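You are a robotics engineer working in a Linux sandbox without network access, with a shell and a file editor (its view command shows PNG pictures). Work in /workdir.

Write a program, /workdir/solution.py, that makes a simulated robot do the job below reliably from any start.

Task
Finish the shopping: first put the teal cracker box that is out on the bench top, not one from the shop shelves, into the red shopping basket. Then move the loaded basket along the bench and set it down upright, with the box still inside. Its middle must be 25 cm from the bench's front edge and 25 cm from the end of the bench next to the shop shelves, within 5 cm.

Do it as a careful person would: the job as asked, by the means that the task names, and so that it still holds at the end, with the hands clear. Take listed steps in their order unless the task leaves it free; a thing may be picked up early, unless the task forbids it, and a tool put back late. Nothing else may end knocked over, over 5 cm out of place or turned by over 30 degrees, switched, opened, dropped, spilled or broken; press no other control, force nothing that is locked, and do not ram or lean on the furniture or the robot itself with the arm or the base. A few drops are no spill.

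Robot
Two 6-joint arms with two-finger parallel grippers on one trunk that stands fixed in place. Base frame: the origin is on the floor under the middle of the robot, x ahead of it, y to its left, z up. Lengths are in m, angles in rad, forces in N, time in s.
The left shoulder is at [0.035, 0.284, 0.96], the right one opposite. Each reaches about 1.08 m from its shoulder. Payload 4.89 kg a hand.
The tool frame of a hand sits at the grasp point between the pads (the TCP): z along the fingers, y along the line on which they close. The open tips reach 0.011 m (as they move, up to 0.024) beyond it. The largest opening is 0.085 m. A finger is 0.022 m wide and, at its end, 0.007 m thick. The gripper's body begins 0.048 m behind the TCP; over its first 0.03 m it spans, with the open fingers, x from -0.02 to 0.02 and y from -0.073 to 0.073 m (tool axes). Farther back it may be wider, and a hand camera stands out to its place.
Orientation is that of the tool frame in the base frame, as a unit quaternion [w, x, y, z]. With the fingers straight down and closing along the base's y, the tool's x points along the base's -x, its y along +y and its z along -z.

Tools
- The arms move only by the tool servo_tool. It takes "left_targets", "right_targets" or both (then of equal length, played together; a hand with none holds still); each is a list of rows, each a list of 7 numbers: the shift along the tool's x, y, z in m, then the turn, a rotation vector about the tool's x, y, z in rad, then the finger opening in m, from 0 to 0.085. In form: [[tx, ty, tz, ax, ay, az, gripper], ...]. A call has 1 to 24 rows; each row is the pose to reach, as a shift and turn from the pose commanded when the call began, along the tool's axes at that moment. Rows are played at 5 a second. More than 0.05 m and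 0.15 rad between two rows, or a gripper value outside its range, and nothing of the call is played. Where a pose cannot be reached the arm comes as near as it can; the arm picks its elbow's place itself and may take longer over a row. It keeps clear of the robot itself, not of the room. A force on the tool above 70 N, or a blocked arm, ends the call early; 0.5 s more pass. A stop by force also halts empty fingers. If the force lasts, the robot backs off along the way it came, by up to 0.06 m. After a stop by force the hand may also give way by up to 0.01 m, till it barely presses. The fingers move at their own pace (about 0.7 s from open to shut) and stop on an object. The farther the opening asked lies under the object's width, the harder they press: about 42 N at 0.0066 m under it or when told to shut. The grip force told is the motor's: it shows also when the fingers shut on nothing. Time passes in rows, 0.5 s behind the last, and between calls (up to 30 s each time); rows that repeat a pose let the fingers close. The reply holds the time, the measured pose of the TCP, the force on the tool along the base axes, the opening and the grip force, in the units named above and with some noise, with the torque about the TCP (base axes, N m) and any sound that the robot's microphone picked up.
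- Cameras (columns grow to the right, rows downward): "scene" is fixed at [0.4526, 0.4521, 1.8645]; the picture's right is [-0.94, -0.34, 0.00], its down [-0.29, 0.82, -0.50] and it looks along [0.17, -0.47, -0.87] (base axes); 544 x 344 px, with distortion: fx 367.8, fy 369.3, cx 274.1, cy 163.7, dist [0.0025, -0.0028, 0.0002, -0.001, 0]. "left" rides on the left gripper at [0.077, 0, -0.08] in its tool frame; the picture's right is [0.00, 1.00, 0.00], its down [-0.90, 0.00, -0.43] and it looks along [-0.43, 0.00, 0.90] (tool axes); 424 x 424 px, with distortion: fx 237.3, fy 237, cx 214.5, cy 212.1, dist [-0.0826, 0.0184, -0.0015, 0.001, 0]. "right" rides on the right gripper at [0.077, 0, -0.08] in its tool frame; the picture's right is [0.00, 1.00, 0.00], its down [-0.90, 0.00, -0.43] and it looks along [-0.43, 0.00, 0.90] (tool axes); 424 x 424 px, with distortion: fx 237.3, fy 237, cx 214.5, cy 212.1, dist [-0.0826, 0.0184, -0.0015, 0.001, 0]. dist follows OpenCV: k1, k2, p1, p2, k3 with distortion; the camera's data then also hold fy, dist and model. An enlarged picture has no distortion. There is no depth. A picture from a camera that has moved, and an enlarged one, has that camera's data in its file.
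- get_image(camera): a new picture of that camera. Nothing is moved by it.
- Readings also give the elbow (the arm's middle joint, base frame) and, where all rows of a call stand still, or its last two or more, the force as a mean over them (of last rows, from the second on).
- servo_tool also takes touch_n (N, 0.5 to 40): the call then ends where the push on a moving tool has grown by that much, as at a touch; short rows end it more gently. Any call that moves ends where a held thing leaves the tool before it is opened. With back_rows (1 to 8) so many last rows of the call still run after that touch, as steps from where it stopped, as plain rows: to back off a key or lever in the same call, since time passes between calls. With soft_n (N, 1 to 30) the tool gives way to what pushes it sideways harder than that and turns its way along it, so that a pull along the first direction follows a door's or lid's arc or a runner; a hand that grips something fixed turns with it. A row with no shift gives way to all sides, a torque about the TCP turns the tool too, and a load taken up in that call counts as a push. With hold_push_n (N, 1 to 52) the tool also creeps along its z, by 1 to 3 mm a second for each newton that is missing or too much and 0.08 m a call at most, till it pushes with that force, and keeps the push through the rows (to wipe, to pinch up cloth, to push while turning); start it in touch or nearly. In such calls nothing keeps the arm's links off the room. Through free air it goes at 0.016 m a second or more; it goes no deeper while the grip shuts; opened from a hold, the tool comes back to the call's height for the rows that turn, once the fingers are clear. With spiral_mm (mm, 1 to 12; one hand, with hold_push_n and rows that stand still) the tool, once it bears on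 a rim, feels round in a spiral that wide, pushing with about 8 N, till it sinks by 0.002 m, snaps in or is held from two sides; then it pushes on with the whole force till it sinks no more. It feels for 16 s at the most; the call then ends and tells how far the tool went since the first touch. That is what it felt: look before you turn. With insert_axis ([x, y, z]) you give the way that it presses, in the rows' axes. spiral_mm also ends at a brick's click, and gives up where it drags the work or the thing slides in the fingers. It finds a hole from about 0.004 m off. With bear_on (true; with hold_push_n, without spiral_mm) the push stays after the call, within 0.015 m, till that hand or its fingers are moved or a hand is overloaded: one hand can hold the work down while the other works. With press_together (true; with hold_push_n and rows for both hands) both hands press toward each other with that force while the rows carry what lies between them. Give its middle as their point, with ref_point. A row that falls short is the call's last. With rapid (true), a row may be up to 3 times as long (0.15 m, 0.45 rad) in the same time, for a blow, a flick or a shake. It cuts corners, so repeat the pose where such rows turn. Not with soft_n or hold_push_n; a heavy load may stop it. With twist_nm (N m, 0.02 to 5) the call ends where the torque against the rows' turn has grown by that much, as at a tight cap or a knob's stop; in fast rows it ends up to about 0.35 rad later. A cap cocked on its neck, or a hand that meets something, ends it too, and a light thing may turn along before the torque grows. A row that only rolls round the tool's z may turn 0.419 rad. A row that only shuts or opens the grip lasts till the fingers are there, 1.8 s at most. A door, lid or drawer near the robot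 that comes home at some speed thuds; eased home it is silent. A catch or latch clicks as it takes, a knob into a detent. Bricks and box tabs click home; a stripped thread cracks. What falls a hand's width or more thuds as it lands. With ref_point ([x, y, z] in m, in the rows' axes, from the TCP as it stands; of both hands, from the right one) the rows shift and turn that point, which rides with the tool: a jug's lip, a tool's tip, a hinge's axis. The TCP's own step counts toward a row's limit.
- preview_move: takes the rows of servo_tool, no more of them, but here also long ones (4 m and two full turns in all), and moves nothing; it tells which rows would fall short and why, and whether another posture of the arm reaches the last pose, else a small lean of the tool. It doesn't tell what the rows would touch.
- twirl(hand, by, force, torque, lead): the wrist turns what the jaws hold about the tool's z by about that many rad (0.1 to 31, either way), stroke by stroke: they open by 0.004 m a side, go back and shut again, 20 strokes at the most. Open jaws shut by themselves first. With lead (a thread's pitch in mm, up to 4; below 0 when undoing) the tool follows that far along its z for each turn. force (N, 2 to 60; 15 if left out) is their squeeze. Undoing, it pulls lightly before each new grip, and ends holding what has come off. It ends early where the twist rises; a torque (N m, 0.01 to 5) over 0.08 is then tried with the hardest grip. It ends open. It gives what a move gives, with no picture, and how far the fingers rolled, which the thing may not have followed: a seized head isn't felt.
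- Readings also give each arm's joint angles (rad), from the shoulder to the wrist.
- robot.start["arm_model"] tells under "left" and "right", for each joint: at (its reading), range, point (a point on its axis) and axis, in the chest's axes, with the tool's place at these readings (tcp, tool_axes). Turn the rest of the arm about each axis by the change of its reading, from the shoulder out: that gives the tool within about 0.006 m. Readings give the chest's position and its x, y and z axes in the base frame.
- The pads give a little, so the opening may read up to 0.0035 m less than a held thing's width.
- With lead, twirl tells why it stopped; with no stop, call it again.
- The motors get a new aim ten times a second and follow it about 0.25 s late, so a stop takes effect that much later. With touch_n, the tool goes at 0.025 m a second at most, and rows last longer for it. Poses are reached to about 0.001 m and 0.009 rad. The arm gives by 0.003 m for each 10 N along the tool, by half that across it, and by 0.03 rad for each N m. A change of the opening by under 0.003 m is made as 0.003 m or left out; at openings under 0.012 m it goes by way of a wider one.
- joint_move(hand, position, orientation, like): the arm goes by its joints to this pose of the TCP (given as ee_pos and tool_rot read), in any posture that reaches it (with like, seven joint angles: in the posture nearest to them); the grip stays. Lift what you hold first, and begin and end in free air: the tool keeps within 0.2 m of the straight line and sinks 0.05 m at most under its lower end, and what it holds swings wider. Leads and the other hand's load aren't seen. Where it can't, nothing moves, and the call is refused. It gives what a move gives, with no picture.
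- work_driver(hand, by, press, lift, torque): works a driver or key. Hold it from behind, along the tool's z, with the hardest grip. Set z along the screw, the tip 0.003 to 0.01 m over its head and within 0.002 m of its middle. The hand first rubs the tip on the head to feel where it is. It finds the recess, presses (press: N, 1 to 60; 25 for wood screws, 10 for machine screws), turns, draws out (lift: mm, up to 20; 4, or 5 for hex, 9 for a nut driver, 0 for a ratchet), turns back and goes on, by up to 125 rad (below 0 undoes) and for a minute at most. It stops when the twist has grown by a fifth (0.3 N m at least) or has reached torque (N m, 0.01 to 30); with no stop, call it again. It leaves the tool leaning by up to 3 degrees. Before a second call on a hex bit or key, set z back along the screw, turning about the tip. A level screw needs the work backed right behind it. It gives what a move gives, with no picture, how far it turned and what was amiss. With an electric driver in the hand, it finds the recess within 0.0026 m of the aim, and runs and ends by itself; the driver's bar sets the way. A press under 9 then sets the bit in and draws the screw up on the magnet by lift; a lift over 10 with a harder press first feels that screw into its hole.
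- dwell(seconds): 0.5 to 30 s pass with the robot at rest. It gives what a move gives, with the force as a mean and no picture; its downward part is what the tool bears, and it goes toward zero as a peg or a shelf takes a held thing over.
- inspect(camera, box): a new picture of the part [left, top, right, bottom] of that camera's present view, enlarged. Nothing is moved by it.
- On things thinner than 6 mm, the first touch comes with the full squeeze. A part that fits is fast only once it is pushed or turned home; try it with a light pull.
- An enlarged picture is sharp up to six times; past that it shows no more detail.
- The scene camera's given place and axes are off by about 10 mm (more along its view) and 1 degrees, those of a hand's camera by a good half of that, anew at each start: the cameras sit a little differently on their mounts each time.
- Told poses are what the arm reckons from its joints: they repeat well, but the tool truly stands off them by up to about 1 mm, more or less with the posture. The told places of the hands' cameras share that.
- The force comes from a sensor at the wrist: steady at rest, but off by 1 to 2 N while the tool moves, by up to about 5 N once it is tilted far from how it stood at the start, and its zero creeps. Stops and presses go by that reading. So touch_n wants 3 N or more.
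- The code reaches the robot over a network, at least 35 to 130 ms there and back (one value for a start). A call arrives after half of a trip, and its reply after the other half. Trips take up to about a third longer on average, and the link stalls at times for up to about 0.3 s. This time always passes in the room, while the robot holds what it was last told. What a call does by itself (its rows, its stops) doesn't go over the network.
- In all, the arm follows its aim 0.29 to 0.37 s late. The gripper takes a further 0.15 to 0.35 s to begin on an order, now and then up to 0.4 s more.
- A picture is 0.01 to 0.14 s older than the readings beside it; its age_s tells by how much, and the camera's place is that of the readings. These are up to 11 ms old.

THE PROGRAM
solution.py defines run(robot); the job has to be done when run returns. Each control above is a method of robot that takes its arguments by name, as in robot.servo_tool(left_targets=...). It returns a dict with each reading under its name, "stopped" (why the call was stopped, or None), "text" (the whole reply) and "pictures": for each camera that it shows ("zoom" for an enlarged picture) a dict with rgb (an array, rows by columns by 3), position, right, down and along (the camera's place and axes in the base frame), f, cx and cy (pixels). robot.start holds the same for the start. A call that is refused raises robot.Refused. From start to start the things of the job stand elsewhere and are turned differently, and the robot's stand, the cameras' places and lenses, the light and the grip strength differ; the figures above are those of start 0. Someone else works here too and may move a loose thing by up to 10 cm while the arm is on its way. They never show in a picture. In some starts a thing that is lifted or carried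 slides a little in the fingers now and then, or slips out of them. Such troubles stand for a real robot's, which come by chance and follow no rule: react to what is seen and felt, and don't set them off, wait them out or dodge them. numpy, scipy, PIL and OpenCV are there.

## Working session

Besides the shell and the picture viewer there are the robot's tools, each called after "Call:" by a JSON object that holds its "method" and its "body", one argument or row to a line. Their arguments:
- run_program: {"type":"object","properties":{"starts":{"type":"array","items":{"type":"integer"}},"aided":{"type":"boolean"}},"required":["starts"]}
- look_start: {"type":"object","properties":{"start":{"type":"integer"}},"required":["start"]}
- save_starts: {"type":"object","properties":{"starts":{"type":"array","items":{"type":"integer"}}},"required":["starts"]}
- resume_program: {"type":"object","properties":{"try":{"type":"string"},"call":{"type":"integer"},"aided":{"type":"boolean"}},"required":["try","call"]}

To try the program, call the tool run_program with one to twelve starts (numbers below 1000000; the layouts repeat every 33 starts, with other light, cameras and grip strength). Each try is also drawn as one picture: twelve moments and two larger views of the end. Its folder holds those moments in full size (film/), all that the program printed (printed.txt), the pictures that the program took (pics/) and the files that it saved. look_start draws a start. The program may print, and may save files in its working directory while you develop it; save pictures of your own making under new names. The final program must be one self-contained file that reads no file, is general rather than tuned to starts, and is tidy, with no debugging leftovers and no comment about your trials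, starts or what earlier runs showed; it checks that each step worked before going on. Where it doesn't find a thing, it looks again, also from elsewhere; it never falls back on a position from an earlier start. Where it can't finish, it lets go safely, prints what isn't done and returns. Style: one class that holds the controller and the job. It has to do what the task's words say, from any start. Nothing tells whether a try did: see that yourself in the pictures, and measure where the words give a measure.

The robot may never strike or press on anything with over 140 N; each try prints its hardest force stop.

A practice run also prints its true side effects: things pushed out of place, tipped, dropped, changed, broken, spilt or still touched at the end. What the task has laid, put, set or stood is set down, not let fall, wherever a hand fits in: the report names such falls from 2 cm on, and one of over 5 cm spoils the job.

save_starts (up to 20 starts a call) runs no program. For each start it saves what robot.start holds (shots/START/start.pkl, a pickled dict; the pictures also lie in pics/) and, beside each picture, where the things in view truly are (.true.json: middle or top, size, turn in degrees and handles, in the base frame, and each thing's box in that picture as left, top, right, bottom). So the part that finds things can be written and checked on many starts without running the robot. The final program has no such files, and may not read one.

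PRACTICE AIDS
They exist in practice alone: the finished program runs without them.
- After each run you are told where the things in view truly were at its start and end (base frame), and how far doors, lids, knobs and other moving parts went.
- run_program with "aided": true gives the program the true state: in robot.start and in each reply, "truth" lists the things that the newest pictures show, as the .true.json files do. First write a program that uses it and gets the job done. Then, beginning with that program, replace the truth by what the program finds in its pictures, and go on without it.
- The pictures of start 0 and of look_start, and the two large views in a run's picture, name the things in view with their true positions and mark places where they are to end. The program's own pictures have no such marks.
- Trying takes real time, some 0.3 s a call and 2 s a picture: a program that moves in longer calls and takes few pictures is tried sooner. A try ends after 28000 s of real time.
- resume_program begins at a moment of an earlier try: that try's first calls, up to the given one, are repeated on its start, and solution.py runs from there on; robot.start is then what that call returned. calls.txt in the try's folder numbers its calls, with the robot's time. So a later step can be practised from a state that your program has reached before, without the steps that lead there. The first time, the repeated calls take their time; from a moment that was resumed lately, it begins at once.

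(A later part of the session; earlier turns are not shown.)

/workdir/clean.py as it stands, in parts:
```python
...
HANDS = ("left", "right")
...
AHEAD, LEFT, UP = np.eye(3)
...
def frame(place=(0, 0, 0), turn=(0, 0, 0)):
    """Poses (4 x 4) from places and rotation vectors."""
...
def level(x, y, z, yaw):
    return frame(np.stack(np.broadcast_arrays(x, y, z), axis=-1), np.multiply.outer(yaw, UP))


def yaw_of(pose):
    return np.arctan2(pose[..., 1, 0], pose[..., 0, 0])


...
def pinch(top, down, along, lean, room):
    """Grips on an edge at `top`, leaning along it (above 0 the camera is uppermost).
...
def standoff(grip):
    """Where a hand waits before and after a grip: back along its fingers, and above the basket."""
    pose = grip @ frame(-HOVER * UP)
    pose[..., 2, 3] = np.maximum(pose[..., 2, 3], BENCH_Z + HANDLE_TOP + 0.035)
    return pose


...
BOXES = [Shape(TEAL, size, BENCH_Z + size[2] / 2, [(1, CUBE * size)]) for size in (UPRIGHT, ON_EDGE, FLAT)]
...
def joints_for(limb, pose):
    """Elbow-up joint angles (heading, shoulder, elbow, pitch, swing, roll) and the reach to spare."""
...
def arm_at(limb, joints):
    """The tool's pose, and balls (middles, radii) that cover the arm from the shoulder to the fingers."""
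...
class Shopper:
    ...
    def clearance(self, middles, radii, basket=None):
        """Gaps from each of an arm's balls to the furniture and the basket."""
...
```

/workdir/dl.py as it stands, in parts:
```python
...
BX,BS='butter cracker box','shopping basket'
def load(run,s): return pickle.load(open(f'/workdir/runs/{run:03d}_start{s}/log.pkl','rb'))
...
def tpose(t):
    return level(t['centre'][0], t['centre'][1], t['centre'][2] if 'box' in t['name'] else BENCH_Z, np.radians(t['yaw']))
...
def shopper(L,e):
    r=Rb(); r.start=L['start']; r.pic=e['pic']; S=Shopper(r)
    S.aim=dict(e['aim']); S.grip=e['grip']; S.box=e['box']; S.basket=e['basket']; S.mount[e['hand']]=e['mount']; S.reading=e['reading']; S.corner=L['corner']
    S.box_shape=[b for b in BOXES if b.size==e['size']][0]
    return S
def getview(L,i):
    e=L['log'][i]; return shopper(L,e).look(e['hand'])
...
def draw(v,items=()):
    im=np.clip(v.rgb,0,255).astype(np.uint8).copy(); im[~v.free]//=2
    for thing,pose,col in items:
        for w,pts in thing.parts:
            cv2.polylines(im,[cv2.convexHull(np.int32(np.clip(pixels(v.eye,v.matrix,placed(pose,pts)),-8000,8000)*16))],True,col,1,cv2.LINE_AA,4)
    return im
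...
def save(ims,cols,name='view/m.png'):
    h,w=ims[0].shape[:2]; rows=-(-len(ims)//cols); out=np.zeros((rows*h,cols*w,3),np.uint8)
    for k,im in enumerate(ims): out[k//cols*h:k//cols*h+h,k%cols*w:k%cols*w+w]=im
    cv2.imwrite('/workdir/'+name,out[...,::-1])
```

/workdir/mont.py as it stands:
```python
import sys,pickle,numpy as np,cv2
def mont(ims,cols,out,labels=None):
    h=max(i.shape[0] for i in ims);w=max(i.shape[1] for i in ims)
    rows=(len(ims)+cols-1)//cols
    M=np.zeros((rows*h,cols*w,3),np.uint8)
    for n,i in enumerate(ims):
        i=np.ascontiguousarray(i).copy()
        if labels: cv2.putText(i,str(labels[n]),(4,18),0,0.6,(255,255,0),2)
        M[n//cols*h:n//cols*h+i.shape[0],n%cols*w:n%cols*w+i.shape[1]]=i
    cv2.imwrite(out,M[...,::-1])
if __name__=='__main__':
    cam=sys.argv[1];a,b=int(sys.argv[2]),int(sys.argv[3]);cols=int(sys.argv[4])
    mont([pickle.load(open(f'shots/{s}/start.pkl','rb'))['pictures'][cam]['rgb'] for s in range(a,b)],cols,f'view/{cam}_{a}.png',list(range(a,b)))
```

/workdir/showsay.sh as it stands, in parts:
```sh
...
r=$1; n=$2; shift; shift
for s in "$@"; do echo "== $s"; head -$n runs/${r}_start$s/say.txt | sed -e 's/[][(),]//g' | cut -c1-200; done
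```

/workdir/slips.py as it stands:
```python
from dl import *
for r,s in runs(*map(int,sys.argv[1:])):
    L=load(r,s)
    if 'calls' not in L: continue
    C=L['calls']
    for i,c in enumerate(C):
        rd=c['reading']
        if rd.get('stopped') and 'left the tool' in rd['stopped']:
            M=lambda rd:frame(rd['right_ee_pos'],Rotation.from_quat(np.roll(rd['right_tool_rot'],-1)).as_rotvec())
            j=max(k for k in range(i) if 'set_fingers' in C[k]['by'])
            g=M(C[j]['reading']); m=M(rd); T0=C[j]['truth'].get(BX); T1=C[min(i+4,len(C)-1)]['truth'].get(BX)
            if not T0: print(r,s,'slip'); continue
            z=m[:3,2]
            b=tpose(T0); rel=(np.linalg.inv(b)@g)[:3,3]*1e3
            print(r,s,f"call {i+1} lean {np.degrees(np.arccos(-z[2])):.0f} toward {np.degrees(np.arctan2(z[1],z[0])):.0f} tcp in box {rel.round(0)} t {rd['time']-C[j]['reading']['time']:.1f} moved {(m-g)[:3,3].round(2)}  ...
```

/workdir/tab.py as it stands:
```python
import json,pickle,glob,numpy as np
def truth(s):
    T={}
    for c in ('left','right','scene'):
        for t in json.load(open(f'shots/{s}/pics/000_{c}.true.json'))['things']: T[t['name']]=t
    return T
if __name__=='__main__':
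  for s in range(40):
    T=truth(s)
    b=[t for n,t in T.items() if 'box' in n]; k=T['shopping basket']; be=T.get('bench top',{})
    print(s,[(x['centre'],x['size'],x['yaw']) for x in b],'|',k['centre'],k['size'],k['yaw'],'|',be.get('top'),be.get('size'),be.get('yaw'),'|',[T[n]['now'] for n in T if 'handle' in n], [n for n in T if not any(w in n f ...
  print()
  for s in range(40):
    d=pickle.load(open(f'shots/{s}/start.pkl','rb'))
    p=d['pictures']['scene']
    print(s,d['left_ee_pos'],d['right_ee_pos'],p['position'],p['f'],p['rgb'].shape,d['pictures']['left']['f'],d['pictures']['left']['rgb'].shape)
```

Call:
{"method": "run_program", "body": {
  "starts": [0,1,3,4,5,7,8,10,11,12,13,14],
  "aided": true
}}

```text
start 0: the program ran to its end; ended at 134 s after 58 calls; force stops 0; side effects: butter was dropped, not set down; butter cracker box was let fall 27 cm into its place; picture: runs/025_start0/film.png
truly, at the start (base frame, m): butter cracker box middle [0.654, -0.327, 0.966], turned 34.0 degrees; shopping basket middle [0.752, 0.11, 0.975], turned 91.0 degrees; bench top top [0.861, -0.375, 0.86], turned -90.0 degrees; shopping basket right handle middle [0.747, 0.272, 1.094], turned to 90.0 degrees (shut 90.0, open -12.0); shopping basket left handle middle [0.755, -0.052, 1.094], turned to 90.0 degrees (shut 90.0, open -12.0)
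truly, at the end (base frame, m): butter cracker box middle [0.782, 0.166, 0.927], turned -150.0 degrees; shopping basket middle [0.754, 0.115, 0.975], turned 92.0 degrees; bench top top [0.861, -0.375, 0.86], turned -90.0 degrees; flap middle [0.591, -0.655, 1.04], turned to -0.0 degrees (shut 0.0, open 170.0); shopping basket right handle middle [0.748, 0.276, 1.094], turned to 90.0 degrees (shut 90.0, open -12.0)
truly, parts that move: shopping basket right handle turns from 90 (shut) to -12 (open) degrees: 90 at the start, 90 to 90 on the way, 90 at the end; shopping basket left handle turns from 90 (shut) to -12 (open) degrees: 90 at the start, 90 to 90 on the way, 90 at the end; flap turns from 0 (shut) to 170 (open) degrees: -0 at the start, -0 to -0 on the way, -0 at the end; void key slides from 0 (shut) to 3 (open) mm: -0 at the start, -0 to -0 on the way, -0 at the end; clear key slides from 0 (shut) to 3 (open) mm: -0 at the start, -0 to -0 on the way, -0 at the end; cash drawer slides from 0 (shut) to 270 (open) mm: 0 at the start, 0 to 0 on the way, 0 at the end; no sale key slides from 0 (shut) to 3 (open) mm: -0 at the start, -0 to -0 on the way, -0 at the end; total key slides from 0 (shut) to 3 (open) mm: -0 at the start, -0 to -0 on the way, -0 at the end
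test drop at row 16 of 24
Setback: the load slipped out of the fingers.
fallen {'name': 'butter cracker box', 'centre': [0.782, 0.166, 0.927], 'size': [0.127, 0.056, 0.212], 'yaw': -150.0, 'tilt': 90, 'foot_top_z': [0.864, 0.991]} [0.784 0.169 0.924] (0.212, 0.055, 0.127)

start 1: the program ran to its end; ended at 133 s after 62 calls; force stops 0; side effects: butter was dropped, not set down; picture: runs/025_start1/film.png
truly, at the start (base frame, m): butter cracker box middle [0.512, -0.372, 0.966], turned 153.0 degrees; shopping basket middle [0.609, 0.066, 0.975], turned -73.0 degrees; bench top top [0.861, -0.275, 0.86], turned -90.0 degrees; shopping basket left handle middle [0.564, 0.221, 1.094], turned to 90.0 degrees (shut 90.0, open -12.0); shopping basket right handle middle [0.656, -0.089, 1.094], turned to 90.0 degrees (shut 90.0, open -12.0)
truly, at the end (base frame, m): butter cracker box middle [0.788, -0.283, 0.889], turned 25.0 degrees; shopping basket middle [0.609, 0.066, 0.975], turned -73.0 degrees; bench top top [0.861, -0.275, 0.86], turned -90.0 degrees; shopping basket left handle middle [0.564, 0.221, 1.094], turned to 90.0 degrees (shut 90.0, open -12.0); flap middle [0.591, -0.555, 1.04], turned to -0.0 degrees (shut 0.0, open 170.0); cocoa cookie box middle [0.591, -0.555, 0.95], turned -90.0 degrees
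truly, parts that move: shopping basket left handle turns from 90 (shut) to -12 (open) degrees: 90 at the start, 90 to 90 on the way, 90 at the end; shopping basket right handle turns from 90 (shut) to -12 (open) degrees: 90 at the start, 90 to 90 on the way, 90 at the end; flap turns from 0 (shut) to 170 (open) degrees: -0 at the start, -0 to -0 on the way, -0 at the end; ink pad lid turns from 0 (shut) to 180 (open) degrees: -0 at the start, -0 to -0 on the way, -0 at the end; cash drawer slides from 0 (shut) to 270 (open) mm: 0 at the start, 0 to 0 on the way, 0 at the end; void key slides from 0 (shut) to 3 (open) mm: -0 at the start, -0 to -0 on the way, -0 at the end; clear key slides from 0 (shut) to 3 (open) mm: -0 at the start, -0 to -0 on the way, -0 at the end; no sale key slides from 0 (shut) to 3 (open) mm: -0 at the start, -0 to -0 on the way, -0 at the end
test drop at row 11 of 24
Setback: the load slipped out of the fingers.
fallen {'name': 'butter cracker box', 'centre': [0.788, -0.283, 0.889], 'size': [0.127, 0.056, 0.212], 'yaw': 25.0, 'tilt': 89, 'foot_top_z': [0.86, 0.918]} [ 0.789 -0.284  0.888] (0.212, 0.127, 0.055)

start 3: the program ran to its end; ended at 108 s after 53 calls; force stops 0; side effects: butter was dropped, not set down; butter cracker box was let fall 27 cm into its place; picture: runs/025_start3/film.png
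truly, at the start (base frame, m): butter cracker box middle [0.522, -0.237, 0.966], turned 79.0 degrees; shopping basket middle [0.644, 0.134, 0.975], turned 174.0 degrees; bench top top [0.811, -0.325, 0.86], turned -90.0 degrees; shopping basket right handle middle [0.483, 0.15, 1.094], turned to 90.0 degrees (shut 90.0, open -12.0)
truly, at the end (base frame, m): butter cracker box middle [0.586, 0.202, 0.97], turned 64.0 degrees; shopping basket middle [0.642, 0.158, 0.975], turned 171.0 degrees; bench top top [0.811, -0.325, 0.86], turned -90.0 degrees; shopping basket right handle middle [0.482, 0.182, 1.094], turned to 90.0 degrees (shut 90.0, open -12.0); flap middle [0.541, -0.605, 1.04], turned to -0.0 degrees (shut 0.0, open 170.0); cocoa cookie box middle [0.541, -0.605, 0.95], turned -90.0 degrees
truly, parts that move: shopping basket right handle turns from 90 (shut) to -12 (open) degrees: 90 at the start, 90 to 90 on the way, 90 at the end; flap turns from 0 (shut) to 170 (open) degrees: -0 at the start, -0 to -0 on the way, -0 at the end; shopping basket left handle turns from 90 (shut) to -12 (open) degrees: 90 at the start, 90 to 90 on the way, 90 at the end; cash drawer slides from 0 (shut) to 270 (open) mm: 0 at the start, 0 to 0 on the way, 0 at the end; ink pad lid turns from 0 (shut) to 180 (open) degrees: -0 at the start, -0 to -0 on the way, -0 at the end; void key slides from 0 (shut) to 3 (open) mm: -0 at the start, -0 to -0 on the way, -0 at the end; clear key slides from 0 (shut) to 3 (open) mm: -0 at the start, -0 to -0 on the way, -0 at the end; no sale key slides from 0 (shut) to 3 (open) mm: -0 at the start, -0 to -0 on the way, -0 at the end
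test drop at row 16 of 24
Setback: the load slipped out of the fingers.
fallen {'name': 'butter cracker box', 'centre': [0.586, 0.202, 0.97], 'size': [0.127, 0.056, 0.212], 'yaw': 64.0, 'tilt': 0, 'foot_top_z': [0.864, 1.076]} [0.588 0.199 0.966] (0.127, 0.055, 0.212)

start 4: the program ran to its end; ended at 140 s after 63 calls; force stops 0; side effects: butter was dropped, not set down; butter cracker box was let fall 27 cm into its place; picture: runs/025_start4/film.png
truly, at the start (base frame, m): butter cracker box middle [0.633, -0.274, 0.966], turned 50.0 degrees; shopping basket middle [0.746, 0.061, 0.975], turned -87.0 degrees; bench top top [0.861, -0.275, 0.86], turned -90.0 degrees; shopping basket right handle middle [0.755, -0.101, 1.095], turned to 90.0 degrees (shut 90.0, open -12.0)
truly, at the end (base frame, m): butter cracker box middle [0.838, -0.201, 0.914], turned 121.0 degrees; shopping basket middle [0.746, 0.062, 0.975], turned -87.0 degrees; bench top top [0.861, -0.275, 0.86], turned -90.0 degrees; flap middle [0.591, -0.555, 1.04], turned to -0.0 degrees (shut 0.0, open 170.0); cocoa cookie box middle [0.591, -0.555, 0.95], turned -90.0 degrees; shopping basket left handle middle [0.738, 0.224, 1.095], turned to 90.0 degrees (shut 90.0, open -12.0)
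truly, parts that move: shopping basket right handle turns from 90 (shut) to -12 (open) degrees: 90 at the start, 90 to 90 on the way, 90 at the end; shopping basket left handle turns from 90 (shut) to -12 (open) degrees: 90 at the start, 90 to 90 on the way, 90 at the end; flap turns from 0 (shut) to 170 (open) degrees: -0 at the start, -0 to -0 on the way, -0 at the end; void key slides from 0 (shut) to 3 (open) mm: -0 at the start, -0 to -0 on the way, -0 at the end; ink pad lid turns from 0 (shut) to 180 (open) degrees: -0 at the start, -0 to -0 on the way, -0 at the end; clear key slides from 0 (shut) to 3 (open) mm: -0 at the start, -0 to -0 on the way, -0 at the end; no sale key slides from 0 (shut) to 3 (open) mm: -0 at the start, -0 to -0 on the way, -0 at the end; total key slides from 0 (shut) to 3 (open) mm: -0 at the start, -0 to -0 on the way, -0 at the end
test drop at row 9 of 24
Setback: the load slipped out of the fingers.
fallen {'name': 'butter cracker box', 'centre': [0.838, -0.201, 0.914], 'size': [0.127, 0.056, 0.212], 'yaw': 121.0, 'tilt': 90, 'foot_top_z': [0.86, 0.968]} [ 0.844 -0.194  0.888] (0.212, 0.127, 0.055)

start 5: the program ran to its end; ended at 119 s after 58 calls; force stops 0; side effects: none; picture: runs/025_start5/film.png
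truly, at the start (base frame, m): butter cracker box middle [0.596, -0.414, 0.966], turned 2.0 degrees; shopping basket middle [0.853, 0.04, 0.975], turned -96.0 degrees; bench top top [0.911, -0.275, 0.86], turned -90.0 degrees
truly, at the end (base frame, m): butter cracker box middle [0.652, -0.388, 0.966], turned 12.0 degrees; shopping basket middle [0.853, 0.04, 0.975], turned -96.0 degrees; bench top top [0.911, -0.275, 0.86], turned -90.0 degrees; flap middle [0.641, -0.555, 1.04], turned to -0.0 degrees (shut 0.0, open 170.0)
truly, parts that move: flap turns from 0 (shut) to 170 (open) degrees: -0 at the start, -0 to -0 on the way, -0 at the end; shopping basket left handle turns from 90 (shut) to -12 (open) degrees: 90 at the start, 90 to 90 on the way, 90 at the end; shopping basket right handle turns from 90 (shut) to -12 (open) degrees: 90 at the start, 90 to 90 on the way, 90 at the end; ink pad lid turns from 0 (shut) to 180 (open) degrees: -0 at the start, -0 to -0 on the way, -0 at the end; cash key slides from 0 (shut) to 3 (open) mm: -0 at the start, -0 to -0 on the way, -0 at the end; total key slides from 0 (shut) to 3 (open) mm: -0 at the start, -0 to -0 on the way, -0 at the end; cash drawer slides from 0 (shut) to 270 (open) mm: 0 at the start, 0 to 0 on the way, 0 at the end; no sale key slides from 0 (shut) to 3 (open) mm: -0 at the start, -0 to -0 on the way, -0 at the end
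Setback: the load slipped out of the fingers.
fallen {'name': 'butter cracker box', 'centre': [0.652, -0.388, 0.966], 'size': [0.127, 0.056, 0.212], 'yaw': 12.0, 'tilt': 0, 'foot_top_z': [0.86, 1.072]} [ 0.655 -0.386  0.966] (0.127, 0.055, 0.212)

start 7: the program ran to its end; ended at 113 s after 54 calls; force stops 0; side effects: butter was dropped, not set down; butter cracker box was let fall 20 cm into its place; picture: runs/025_start7/film.png
truly, at the start (base frame, m): butter cracker box middle [0.592, -0.373, 0.966], turned 37.0 degrees; shopping basket middle [0.698, 0.126, 0.975], turned 85.0 degrees; bench top top [0.811, -0.275, 0.86], turned -90.0 degrees; shopping basket right handle middle [0.71, 0.287, 1.095], turned to 90.0 degrees (shut 90.0, open -12.0); shopping basket left handle middle [0.684, -0.035, 1.095], turned to 90.0 degrees (shut 90.0, open -12.0)
truly, at the end (base frame, m): butter cracker box middle [0.669, 0.183, 0.927], turned -34.0 degrees; shopping basket middle [0.697, 0.129, 0.975], turned 85.0 degrees; bench top top [0.811, -0.275, 0.86], turned -90.0 degrees; flap middle [0.541, -0.555, 1.04], turned to -0.0 degrees (shut 0.0, open 170.0); shopping basket right handle middle [0.71, 0.29, 1.094], turned to 90.0 degrees (shut 90.0, open -12.0); cocoa cookie box middle [0.541, -0.555, 0.95], turned -90.0 degrees
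truly, parts that move: shopping basket right handle turns from 90 (shut) to -12 (open) degrees: 90 at the start, 90 to 90 on the way, 90 at the end; shopping basket left handle turns from 90 (shut) to -12 (open) degrees: 90 at the start, 90 to 90 on the way, 90 at the end; flap turns from 0 (shut) to 170 (open) degrees: -0 at the start, -0 to -0 on the way, -0 at the end; ink pad lid turns from 0 (shut) to 180 (open) degrees: -0 at the start, -0 to -0 on the way, -0 at the end; cash key slides from 0 (shut) to 3 (open) mm: -0 at the start, -0 to -0 on the way, -0 at the end; total key slides from 0 (shut) to 3 (open) mm: -0 at the start, -0 to -0 on the way, -0 at the end; no sale key slides from 0 (shut) to 3 (open) mm: -0 at the start, -0 to -0 on the way, -0 at the end; clear key slides from 0 (shut) to 3 (open) mm: -0 at the start, -0 to -0 on the way, -0 at the end
test drop at row 17 of 24
Setback: the load slipped out of the fingers.
fallen {'name': 'butter cracker box', 'centre': [0.669, 0.183, 0.927], 'size': [0.127, 0.056, 0.212], 'yaw': -34.0, 'tilt': 90, 'foot_top_z': [0.864, 0.991]} [0.671 0.182 0.924] (0.212, 0.055, 0.127)

start 8: the program ran to its end; ended at 130 s after 58 calls; force stops 0; side effects: butter was dropped, not set down; butter cracker box was let fall 30 cm into its place; picture: runs/025_start8/film.png
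truly, at the start (base frame, m): butter cracker box middle [0.85, -0.283, 0.966], turned 90.0 degrees; shopping basket middle [0.792, 0.064, 0.975], turned -177.0 degrees; bench top top [0.911, -0.325, 0.86], turned -90.0 degrees; shopping basket right handle middle [0.631, 0.053, 1.094], turned to 90.0 degrees (shut 90.0, open -12.0)
truly, at the end (base frame, m): butter cracker box middle [0.832, 0.147, 0.927], turned -99.0 degrees; shopping basket middle [0.793, 0.069, 0.975], turned -177.0 degrees; bench top top [0.911, -0.325, 0.86], turned -90.0 degrees; flap middle [0.641, -0.605, 1.04], turned to -0.0 degrees (shut 0.0, open 170.0)
truly, parts that move: shopping basket right handle turns from 90 (shut) to -12 (open) degrees: 90 at the start, 90 to 90 on the way, 90 at the end; flap turns from 0 (shut) to 170 (open) degrees: -0 at the start, -0 to -0 on the way, -0 at the end; shopping basket left handle turns from 90 (shut) to -12 (open) degrees: 90 at the start, 90 to 90 on the way, 90 at the end; void key slides from 0 (shut) to 3 (open) mm: -0 at the start, -0 to -0 on the way, -0 at the end; clear key slides from 0 (shut) to 3 (open) mm: -0 at the start, -0 to -0 on the way, -0 at the end; no sale key slides from 0 (shut) to 3 (open) mm: -0 at the start, -0 to -0 on the way, -0 at the end; total key slides from 0 (shut) to 3 (open) mm: -0 at the start, -0 to -0 on the way, -0 at the end; 0 key slides from 0 (shut) to 3 (open) mm: -0 at the start, -0 to -0 on the way, -0 at the end
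test drop at row 14 of 24
Setback: the load slipped out of the fingers.
fallen {'name': 'butter cracker box', 'centre': [0.832, 0.147, 0.927], 'size': [0.127, 0.056, 0.212], 'yaw': -99.0, 'tilt': 90, 'foot_top_z': [0.864, 0.991]} [0.837 0.144 0.924] (0.212, 0.055, 0.127)

start 10: the program ran to its end; ended at 114 s after 55 calls; force stops 0; side effects: butter was dropped, not set down; butter cracker box was let fall 30 cm into its place; picture: runs/025_start10/film.png
truly, at the start (base frame, m): butter cracker box middle [0.585, -0.338, 0.966], turned 99.0 degrees; shopping basket middle [0.667, 0.05, 0.975], turned 90.0 degrees; bench top top [0.911, -0.275, 0.86], turned -90.0 degrees; shopping basket left handle middle [0.667, -0.112, 1.094], turned to 90.0 degrees (shut 90.0, open -12.0); shopping basket right handle middle [0.665, 0.212, 1.094], turned to 90.0 degrees (shut 90.0, open -12.0)
truly, at the end (base frame, m): butter cracker box middle [0.729, 0.04, 0.932], turned -180.0 degrees; shopping basket middle [0.668, 0.051, 0.975], turned 90.0 degrees; bench top top [0.911, -0.275, 0.86], turned -90.0 degrees; flap middle [0.641, -0.555, 1.04], turned to -0.0 degrees (shut 0.0, open 170.0); shopping basket right handle middle [0.666, 0.212, 1.094], turned to 90.0 degrees (shut 90.0, open -12.0)
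truly, parts that move: shopping basket left handle turns from 90 (shut) to -12 (open) degrees: 90 at the start, 90 to 90 on the way, 90 at the end; shopping basket right handle turns from 90 (shut) to -12 (open) degrees: 90 at the start, 90 to 90 on the way, 90 at the end; flap turns from 0 (shut) to 170 (open) degrees: -0 at the start, -0 to -0 on the way, -0 at the end; ink pad lid turns from 0 (shut) to 180 (open) degrees: -0 at the start, -0 to -0 on the way, -0 at the end; cash drawer slides from 0 (shut) to 270 (open) mm: 0 at the start, 0 to 0 on the way, 0 at the end; clear key slides from 0 (shut) to 3 (open) mm: -0 at the start, -0 to -0 on the way, -0 at the end; void key slides from 0 (shut) to 3 (open) mm: -0 at the start, -0 to -0 on the way, -0 at the end; no sale key slides from 0 (shut) to 3 (open) mm: -0 at the start, -0 to -0 on the way, -0 at the end
test drop at row 13 of 24
Setback: the load slipped out of the fingers.
fallen {'name': 'butter cracker box', 'centre': [0.729, 0.04, 0.932], 'size': [0.127, 0.056, 0.212], 'yaw': -180.0, 'tilt': 90, 'foot_top_z': [0.864, 1.0]} [0.743 0.031 0.888] (0.212, 0.127, 0.055)

start 11: the program ran to its end; ended at 120 s after 58 calls; force stops 0; side effects: butter was dropped, not set down; picture: runs/025_start11/film.png
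truly, at the start (base frame, m): butter cracker box middle [0.639, -0.439, 0.966], turned -67.0 degrees; shopping basket middle [0.708, -0.074, 0.975], turned 15.0 degrees; bench top top [0.861, -0.325, 0.86], turned -90.0 degrees; shopping basket left handle middle [0.551, -0.115, 1.094], turned to 90.0 degrees (shut 90.0, open -12.0)
truly, at the end (base frame, m): butter cracker box middle [0.764, -0.069, 0.892], turned -67.0 degrees; shopping basket middle [0.701, -0.057, 0.975], turned 17.0 degrees; bench top top [0.861, -0.325, 0.86], turned -90.0 degrees; flap middle [0.591, -0.605, 1.04], turned to -0.0 degrees (shut 0.0, open 170.0); shopping basket left handle middle [0.546, -0.104, 1.094], turned to 90.0 degrees (shut 90.0, open -12.0)
truly, parts that move: shopping basket left handle turns from 90 (shut) to -12 (open) degrees: 90 at the start, 89.9 to 90 on the way, 90 at the end; flap turns from 0 (shut) to 170 (open) degrees: -0 at the start, -0 to -0 on the way, -0 at the end; shopping basket right handle turns from 90 (shut) to -12 (open) degrees: 90 at the start, 89.7 to 90 on the way, 90 at the end; ink pad lid turns from 0 (shut) to 180 (open) degrees: -0 at the start, -0 to -0 on the way, -0 at the end; void key slides from 0 (shut) to 3 (open) mm: -0 at the start, -0 to -0 on the way, -0 at the end; clear key slides from 0 (shut) to 3 (open) mm: -0 at the start, -0 to -0 on the way, -0 at the end; cash key slides from 0 (shut) to 3 (open) mm: -0 at the start, -0 to -0 on the way, -0 at the end; total key slides from 0 (shut) to 3 (open) mm: -0 at the start, -0 to -0 on the way, -0 at the end
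test drop at row 13 of 24
Setback: the load slipped out of the fingers.
fallen {'name': 'butter cracker box', 'centre': [0.764, -0.069, 0.892], 'size': [0.127, 0.056, 0.212], 'yaw': -67.0, 'tilt': 90, 'foot_top_z': [0.864, 0.92]} [ 0.769 -0.036  0.966] (0.127, 0.055, 0.212)

start 12: the program ran to its end; ended at 119 s after 54 calls; force stops 0; side effects: butter was dropped, not set down; butter cracker box was let fall 27 cm into its place; picture: runs/025_start12/film.png
truly, at the start (base frame, m): butter cracker box middle [0.617, -0.461, 0.966], turned -120.0 degrees; shopping basket middle [0.571, 0.027, 0.975], turned -81.0 degrees; bench top top [0.811, -0.325, 0.86], turned -90.0 degrees; shopping basket right handle middle [0.598, -0.133, 1.094], turned to 90.0 degrees (shut 90.0, open -12.0); shopping basket left handle middle [0.546, 0.187, 1.094], turned to 90.0 degrees (shut 90.0, open -12.0)
truly, at the end (base frame, m): butter cracker box middle [0.572, -0.071, 0.97], turned -124.0 degrees; shopping basket middle [0.571, 0.027, 0.975], turned -81.0 degrees; bench top top [0.811, -0.325, 0.86], turned -90.0 degrees; flap middle [0.541, -0.605, 1.04], turned to -0.0 degrees (shut 0.0, open 170.0); shopping basket left handle middle [0.546, 0.187, 1.094], turned to 90.0 degrees (shut 90.0, open -12.0); shopping basket right handle middle [0.598, -0.133, 1.094], turned to 90.0 degrees (shut 90.0, open -12.0); cocoa cookie box middle [0.541, -0.605, 0.95], turned -90.0 degrees
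truly, parts that move: shopping basket right handle turns from 90 (shut) to -12 (open) degrees: 90 at the start, 90 to 90 on the way, 90 at the end; shopping basket left handle turns from 90 (shut) to -12 (open) degrees: 90 at the start, 90 to 90 on the way, 90 at the end; flap turns from 0 (shut) to 170 (open) degrees: -0 at the start, -0 to -0 on the way, -0 at the end; ink pad lid turns from 0 (shut) to 180 (open) degrees: -0 at the start, -0 to -0 on the way, -0 at the end; cash key slides from 0 (shut) to 3 (open) mm: -0 at the start, -0 to -0 on the way, -0 at the end; total key slides from 0 (shut) to 3 (open) mm: -0 at the start, -0 to -0 on the way, -0 at the end; no sale key slides from 0 (shut) to 3 (open) mm: -0 at the start, -0 to -0 on the way, -0 at the end; void key slides from 0 (shut) to 3 (open) mm: -0 at the start, -0 to -0 on the way, -0 at the end
test drop at row 14 of 24
Setback: the load slipped out of the fingers.
fallen {'name': 'butter cracker box', 'centre': [0.572, -0.071, 0.97], 'size': [0.127, 0.056, 0.212], 'yaw': -124.0, 'tilt': 0, 'foot_top_z': [0.864, 1.076]} [ 0.57  -0.073  0.966] (0.127, 0.055, 0.212)

start 13: the program ran to its end; ended at 105 s after 55 calls; force stops 0; side effects: none; picture: runs/025_start13/film.png
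truly, at the start (base frame, m): butter cracker box middle [0.647, -0.444, 0.966], turned -21.0 degrees; shopping basket middle [0.709, 0.152, 0.975], turned -11.0 degrees; bench top top [0.911, -0.325, 0.86], turned -90.0 degrees; shopping basket left handle middle [0.55, 0.183, 1.094], turned to 90.0 degrees (shut 90.0, open -12.0)
truly, at the end (base frame, m): butter cracker box middle [0.636, -0.412, 0.966], turned -31.0 degrees; shopping basket middle [0.709, 0.152, 0.975], turned -11.0 degrees; bench top top [0.911, -0.325, 0.86], turned -90.0 degrees; shopping basket left handle middle [0.55, 0.183, 1.094], turned to 90.0 degrees (shut 90.0, open -12.0); flap middle [0.641, -0.605, 1.04], turned to -0.0 degrees (shut 0.0, open 170.0)
truly, parts that move: shopping basket left handle turns from 90 (shut) to -12 (open) degrees: 90 at the start, 90 to 90 on the way, 90 at the end; flap turns from 0 (shut) to 170 (open) degrees: -0 at the start, -0 to -0 on the way, -0 at the end; shopping basket right handle turns from 90 (shut) to -12 (open) degrees: 90 at the start, 90 to 90 on the way, 90 at the end; ink pad lid turns from 0 (shut) to 180 (open) degrees: -0 at the start, -0 to -0 on the way, -0 at the end; cash key slides from 0 (shut) to 3 (open) mm: -0 at the start, -0 to -0 on the way, -0 at the end; total key slides from 0 (shut) to 3 (open) mm: -0 at the start, -0 to -0 on the way, -0 at the end; no sale key slides from 0 (shut) to 3 (open) mm: -0 at the start, -0 to -0 on the way, -0 at the end; clear key slides from 0 (shut) to 3 (open) mm: -0 at the start, -0 to -0 on the way, -0 at the end
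Setback: the load slipped out of the fingers.
fallen {'name': 'butter cracker box', 'centre': [0.636, -0.412, 0.966], 'size': [0.127, 0.056, 0.212], 'yaw': -31.0, 'tilt': 0, 'foot_top_z': [0.86, 1.072]} [ 0.637 -0.41   0.966] (0.127, 0.055, 0.212)

start 14: the program ran to its end; ended at 118 s after 54 calls; force stops 0; side effects: butter was dropped, not set down; picture: runs/025_start14/film.png
truly, at the start (base frame, m): butter cracker box middle [0.525, -0.38, 0.966], turned 44.0 degrees; shopping basket middle [0.731, 0.132, 0.975], turned 179.0 degrees; bench top top [0.861, -0.325, 0.86], turned -90.0 degrees; shopping basket right handle middle [0.569, 0.133, 1.094], turned to 90.0 degrees (shut 90.0, open -12.0)
truly, at the end (base frame, m): butter cracker box middle [0.76, 0.137, 0.892], turned 176.0 degrees; shopping basket middle [0.723, 0.141, 0.975], turned 176.0 degrees; bench top top [0.861, -0.325, 0.86], turned -90.0 degrees; flap middle [0.591, -0.605, 1.04], turned to -0.0 degrees (shut 0.0, open 170.0); shopping basket right handle middle [0.561, 0.151, 1.094], turned to 90.0 degrees (shut 90.0, open -12.0)
truly, parts that move: shopping basket right handle turns from 90 (shut) to -12 (open) degrees: 90 at the start, 90 to 90 on the way, 90 at the end; flap turns from 0 (shut) to 170 (open) degrees: -0 at the start, -0 to -0 on the way, -0 at the end; shopping basket left handle turns from 90 (shut) to -12 (open) degrees: 90 at the start, 90 to 90 on the way, 90 at the end; ink pad lid turns from 0 (shut) to 180 (open) degrees: -0 at the start, -0 to -0 on the way, -0 at the end; cash drawer slides from 0 (shut) to 270 (open) mm: 0 at the start, 0 to 0 on the way, 0 at the end; no sale key slides from 0 (shut) to 3 (open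) mm: -0 at the start, -0 to -0 on the way, -0 at the end; total key slides from 0 (shut) to 3 (open) mm: -0 at the start, -0 to -0 on the way, -0 at the end; clear key slides from 0 (shut) to 3 (open) mm: -0 at the start, -0 to -0 on the way, -0 at the end
test drop at row 14 of 24
Setback: the load slipped out of the fingers.
fallen {'name': 'butter cracker box', 'centre': [0.76, 0.137, 0.892], 'size': [0.127, 0.056, 0.212], 'yaw': 176.0, 'tilt': 90, 'foot_top_z': [0.864, 0.92]} [0.761 0.135 0.888] (0.212, 0.127, 0.055)
```

```bash
cd /workdir; for s in 5 13; do grep -E "bring|grip_box|stop|set_down" runs/025_start$s/say.txt | sed -e 's/[][(),]//g' | cut -c1-150; done; python3 slips.py 25; for s in 0 1 3 4 7 8 10 11 12 14; do grep -E " bring" runs/025_start$s/say.txt | sed -e 's/[][(),]//g' | awk 'NR==1{z=$16; t=$18} NR==2{print "ov",$7,"z",z,"tilt",t}'; done
```

```text
  55.8 grip_box      r:Fz0.1 w0.0508 g17.2 ov 0.00 box 0.596 -0.413 0.966 2 0.212 0.596 -0.414 0.966 2.0 0 bas 0.854 0.037 0.86 85 0.853 0.04 0.975 -9
   stop stopped in row 10 right hand: the held thing left the tool; the commanded pose is now th None
  59.1 bring         r:Fz-1.7 w0.0455 g0.1 ov 0.00 box 0.596 -0.413 0.966 2 0.212 0.652 -0.388 0.966 12.0 0 bas 0.854 0.037 0.86 85 0.853 0.04 0.975 -
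  60.3 set_down      r:Fz-1.6 w0.0455 g0.1 ov 0.00 box 0.693 -0.339 1.017 26 0.212 0.652 -0.388 0.966 12.0 0 bas 0.854 0.037 0.86 85 0.853 0.04 0.975 
  49.5 grip_box      r:Fz4.8 w0.0511 g18.0 ov 0.00 box 0.648 -0.444 0.966 159 0.212 0.647 -0.444 0.966 -21.0 0 bas 0.712 0.154 0.86 -10 0.709 0.152 0.
   stop stopped in row 11 right hand: the held thing left the tool; the commanded pose is now th None
  52.9 bring         r:Fz2.1 w0.046 g0.1 ov 0.00 box 0.648 -0.444 0.966 159 0.212 0.636 -0.412 0.966 -31.0 0 bas 0.712 0.154 0.86 -10 0.709 0.152 0.97
  54.1 set_down      r:Fz2.0 w0.046 g0.1 ov 0.00 box 0.663 -0.364 1.016 138 0.212 0.636 -0.412 0.966 -31.0 0 bas 0.712 0.154 0.86 -10 0.709 0.152 0.97
25 5 call 31 lean 45 toward 26 tcp in box [  0.   1. 101.] t 3.3 moved [0.1  0.07 0.05] end-hand [-0.04 -0.05] z 0.966 tilt 0 g 17.2
25 13 call 29 lean 35 toward 137 tcp in box [ 1.  1. 95.] t 3.4 moved [0.02 0.08 0.05] end-hand [-0.03 -0.05] z 0.966 tilt 0 g 18.0
ov 0.93 z 1.015 tilt 0
ov 0.92 z 1.015 tilt 0
ov 0.94 z 1.015 tilt 0
ov 0.94 z 1.015 tilt 0
ov 0.89 z 1.016 tilt 0
ov 0.94 z 1.015 tilt 0
ov 0.71 z 1.0 tilt 2
ov 0.85 z 1.015 tilt 0
ov 0.93 z 1.015 tilt 0
ov 0.88 z 1.015 tilt 0
```

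```bash
cd /workdir; cat > tretake.py <<'E'
from dl import *
import tplan
cases=[(24,2),(24,6),(24,19),(24,29),(25,0),(25,3),(25,7),(25,8),(25,10),(25,12)]
for r,s in cases:
    L=load(r,s); e=[e for e in L['log'] if e['tag']in('search','find_things')][-1]
    if r==24: e=[e for e in L['log'] if e['tag']=='search'][5]
    T=e['truth']; S=shopper(L,e); S.basket=tpose(T[BS]); t=T[BX]
    edge=t['centre'][2]<0.95
    S.box_shape=BOXES[1 if edge else 0]
    S.box=level(*t['centre'][:2],S.box_shape.height+.004,np.radians(t['yaw']))
    if edge:
        est=L['log'][-1]['box']; S.box=level(*t['centre'][:2],S.box_shape.height+.004,yaw_of(est))
    rel=np.linalg.inv(S.basket)@S.box
    o=f"{r} {s:2d} {'edge' if edge else 'up  '} rel {rel[:2,3].round(3)} {np.degrees(yaw_of(rel))%180:4.0f} tyaw {t['yaw']} {np.degrees(yaw_of(S.box)):.0f}"
    for hand in HANDS:
        for roll in (0,8):
            best=(-1,)
            for lean,side,sr in product([0,15,25,35,45,-15,-25],(1,-1),(1,-1)):
                g=S.box@pinch(UP*S.box_shape.size[2]/2,-UP,side*AHEAD,np.radians(lean),0.028)@frame(turn=AHEAD*np.radians(roll*sr))
                path=np.linspace(standoff(g),g,5)
                j,sp=joints_for(S.limb[hand],path); _,m,ra=arm_at(S.limb[hand],j); gap=S.clearance(m,ra).min()
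                if sp.min()>0.008 and gap>best[0]: best=(gap,lean)
            o+=f" | {hand[0]}{roll} {best[0]*1e3:.0f} {best[1:]}"
    print(o)
E
python3 tretake.py
```

```text
24  2 edge rel [ 0.048 -0.069]    2 tyaw 18.0 100 | l0 -12 (35,) | l8 -6 (35,) | r0 -14 (25,) | r8 -6 (35,)
24  6 up   rel [-0.003  0.039]   55 tyaw 59.0 59 | l0 55 (45,) | l8 60 (45,) | r0 54 (35,) | r8 58 (35,)
24 19 up   rel [-0.017 -0.072]  173 tyaw -171.0 -171 | l0 -2 (15,) | l8 2 (25,) | r0 -2 (15,) | r8 2 (25,)
24 29 up   rel [0.01 0.  ]  125 tyaw 34.0 34 | l0 75 (15,) | l8 78 (15,) | r0 75 (15,) | r8 78 (15,)
25  0 edge rel [ 0.05 -0.03]  164 tyaw -150.0 76 | l0 34 (35,) | l8 34 (15,) | r0 17 (25,) | r8 1 (35,)
25  3 up   rel [ 0.062 -0.035]   73 tyaw 64.0 64 | l0 68 (0,) | l8 74 (25,) | r0 64 (25,) | r8 74 (25,)
25  7 edge rel [0.051 0.033]   18 tyaw -34.0 103 | l0 32 (35,) | l8 33 (25,) | r0 31 (25,) | r8 31 (35,)
25  8 edge rel [-0.043 -0.076]  178 tyaw -99.0 -179 | l0 -21 (15,) | l8 -13 (25,) | r0 -24 (35,) | r8 -13 (25,)
25 10 edge rel [-0.011 -0.061]    1 tyaw -180.0 91 | l0 -5 (35,) | l8 2 (25,) | r0 -5 (15,) | r8 1 (25,)
25 12 up   rel [ 0.097 -0.014]  137 tyaw -124.0 -124 | l0 57 (45,) | l8 62 (45,) | r0 56 (25,) | r8 60 (35,)
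```

```bash
cd /workdir; cat > tv.py <<'E'
from dl import *
ims=[]
for s in map(int,sys.argv[2:]):
    L=load(int(sys.argv[1]),s); i=[k for k,e in enumerate(L['log']) if e['tag']=='find_things']
    v=getview(L,i[-1] if i else len(L['log'])-1); ims.append(draw(v))
save(ims,4)
E
python3 tv.py 25 0 1 4 7 8 10 11 14
```

```text
(no output)
```

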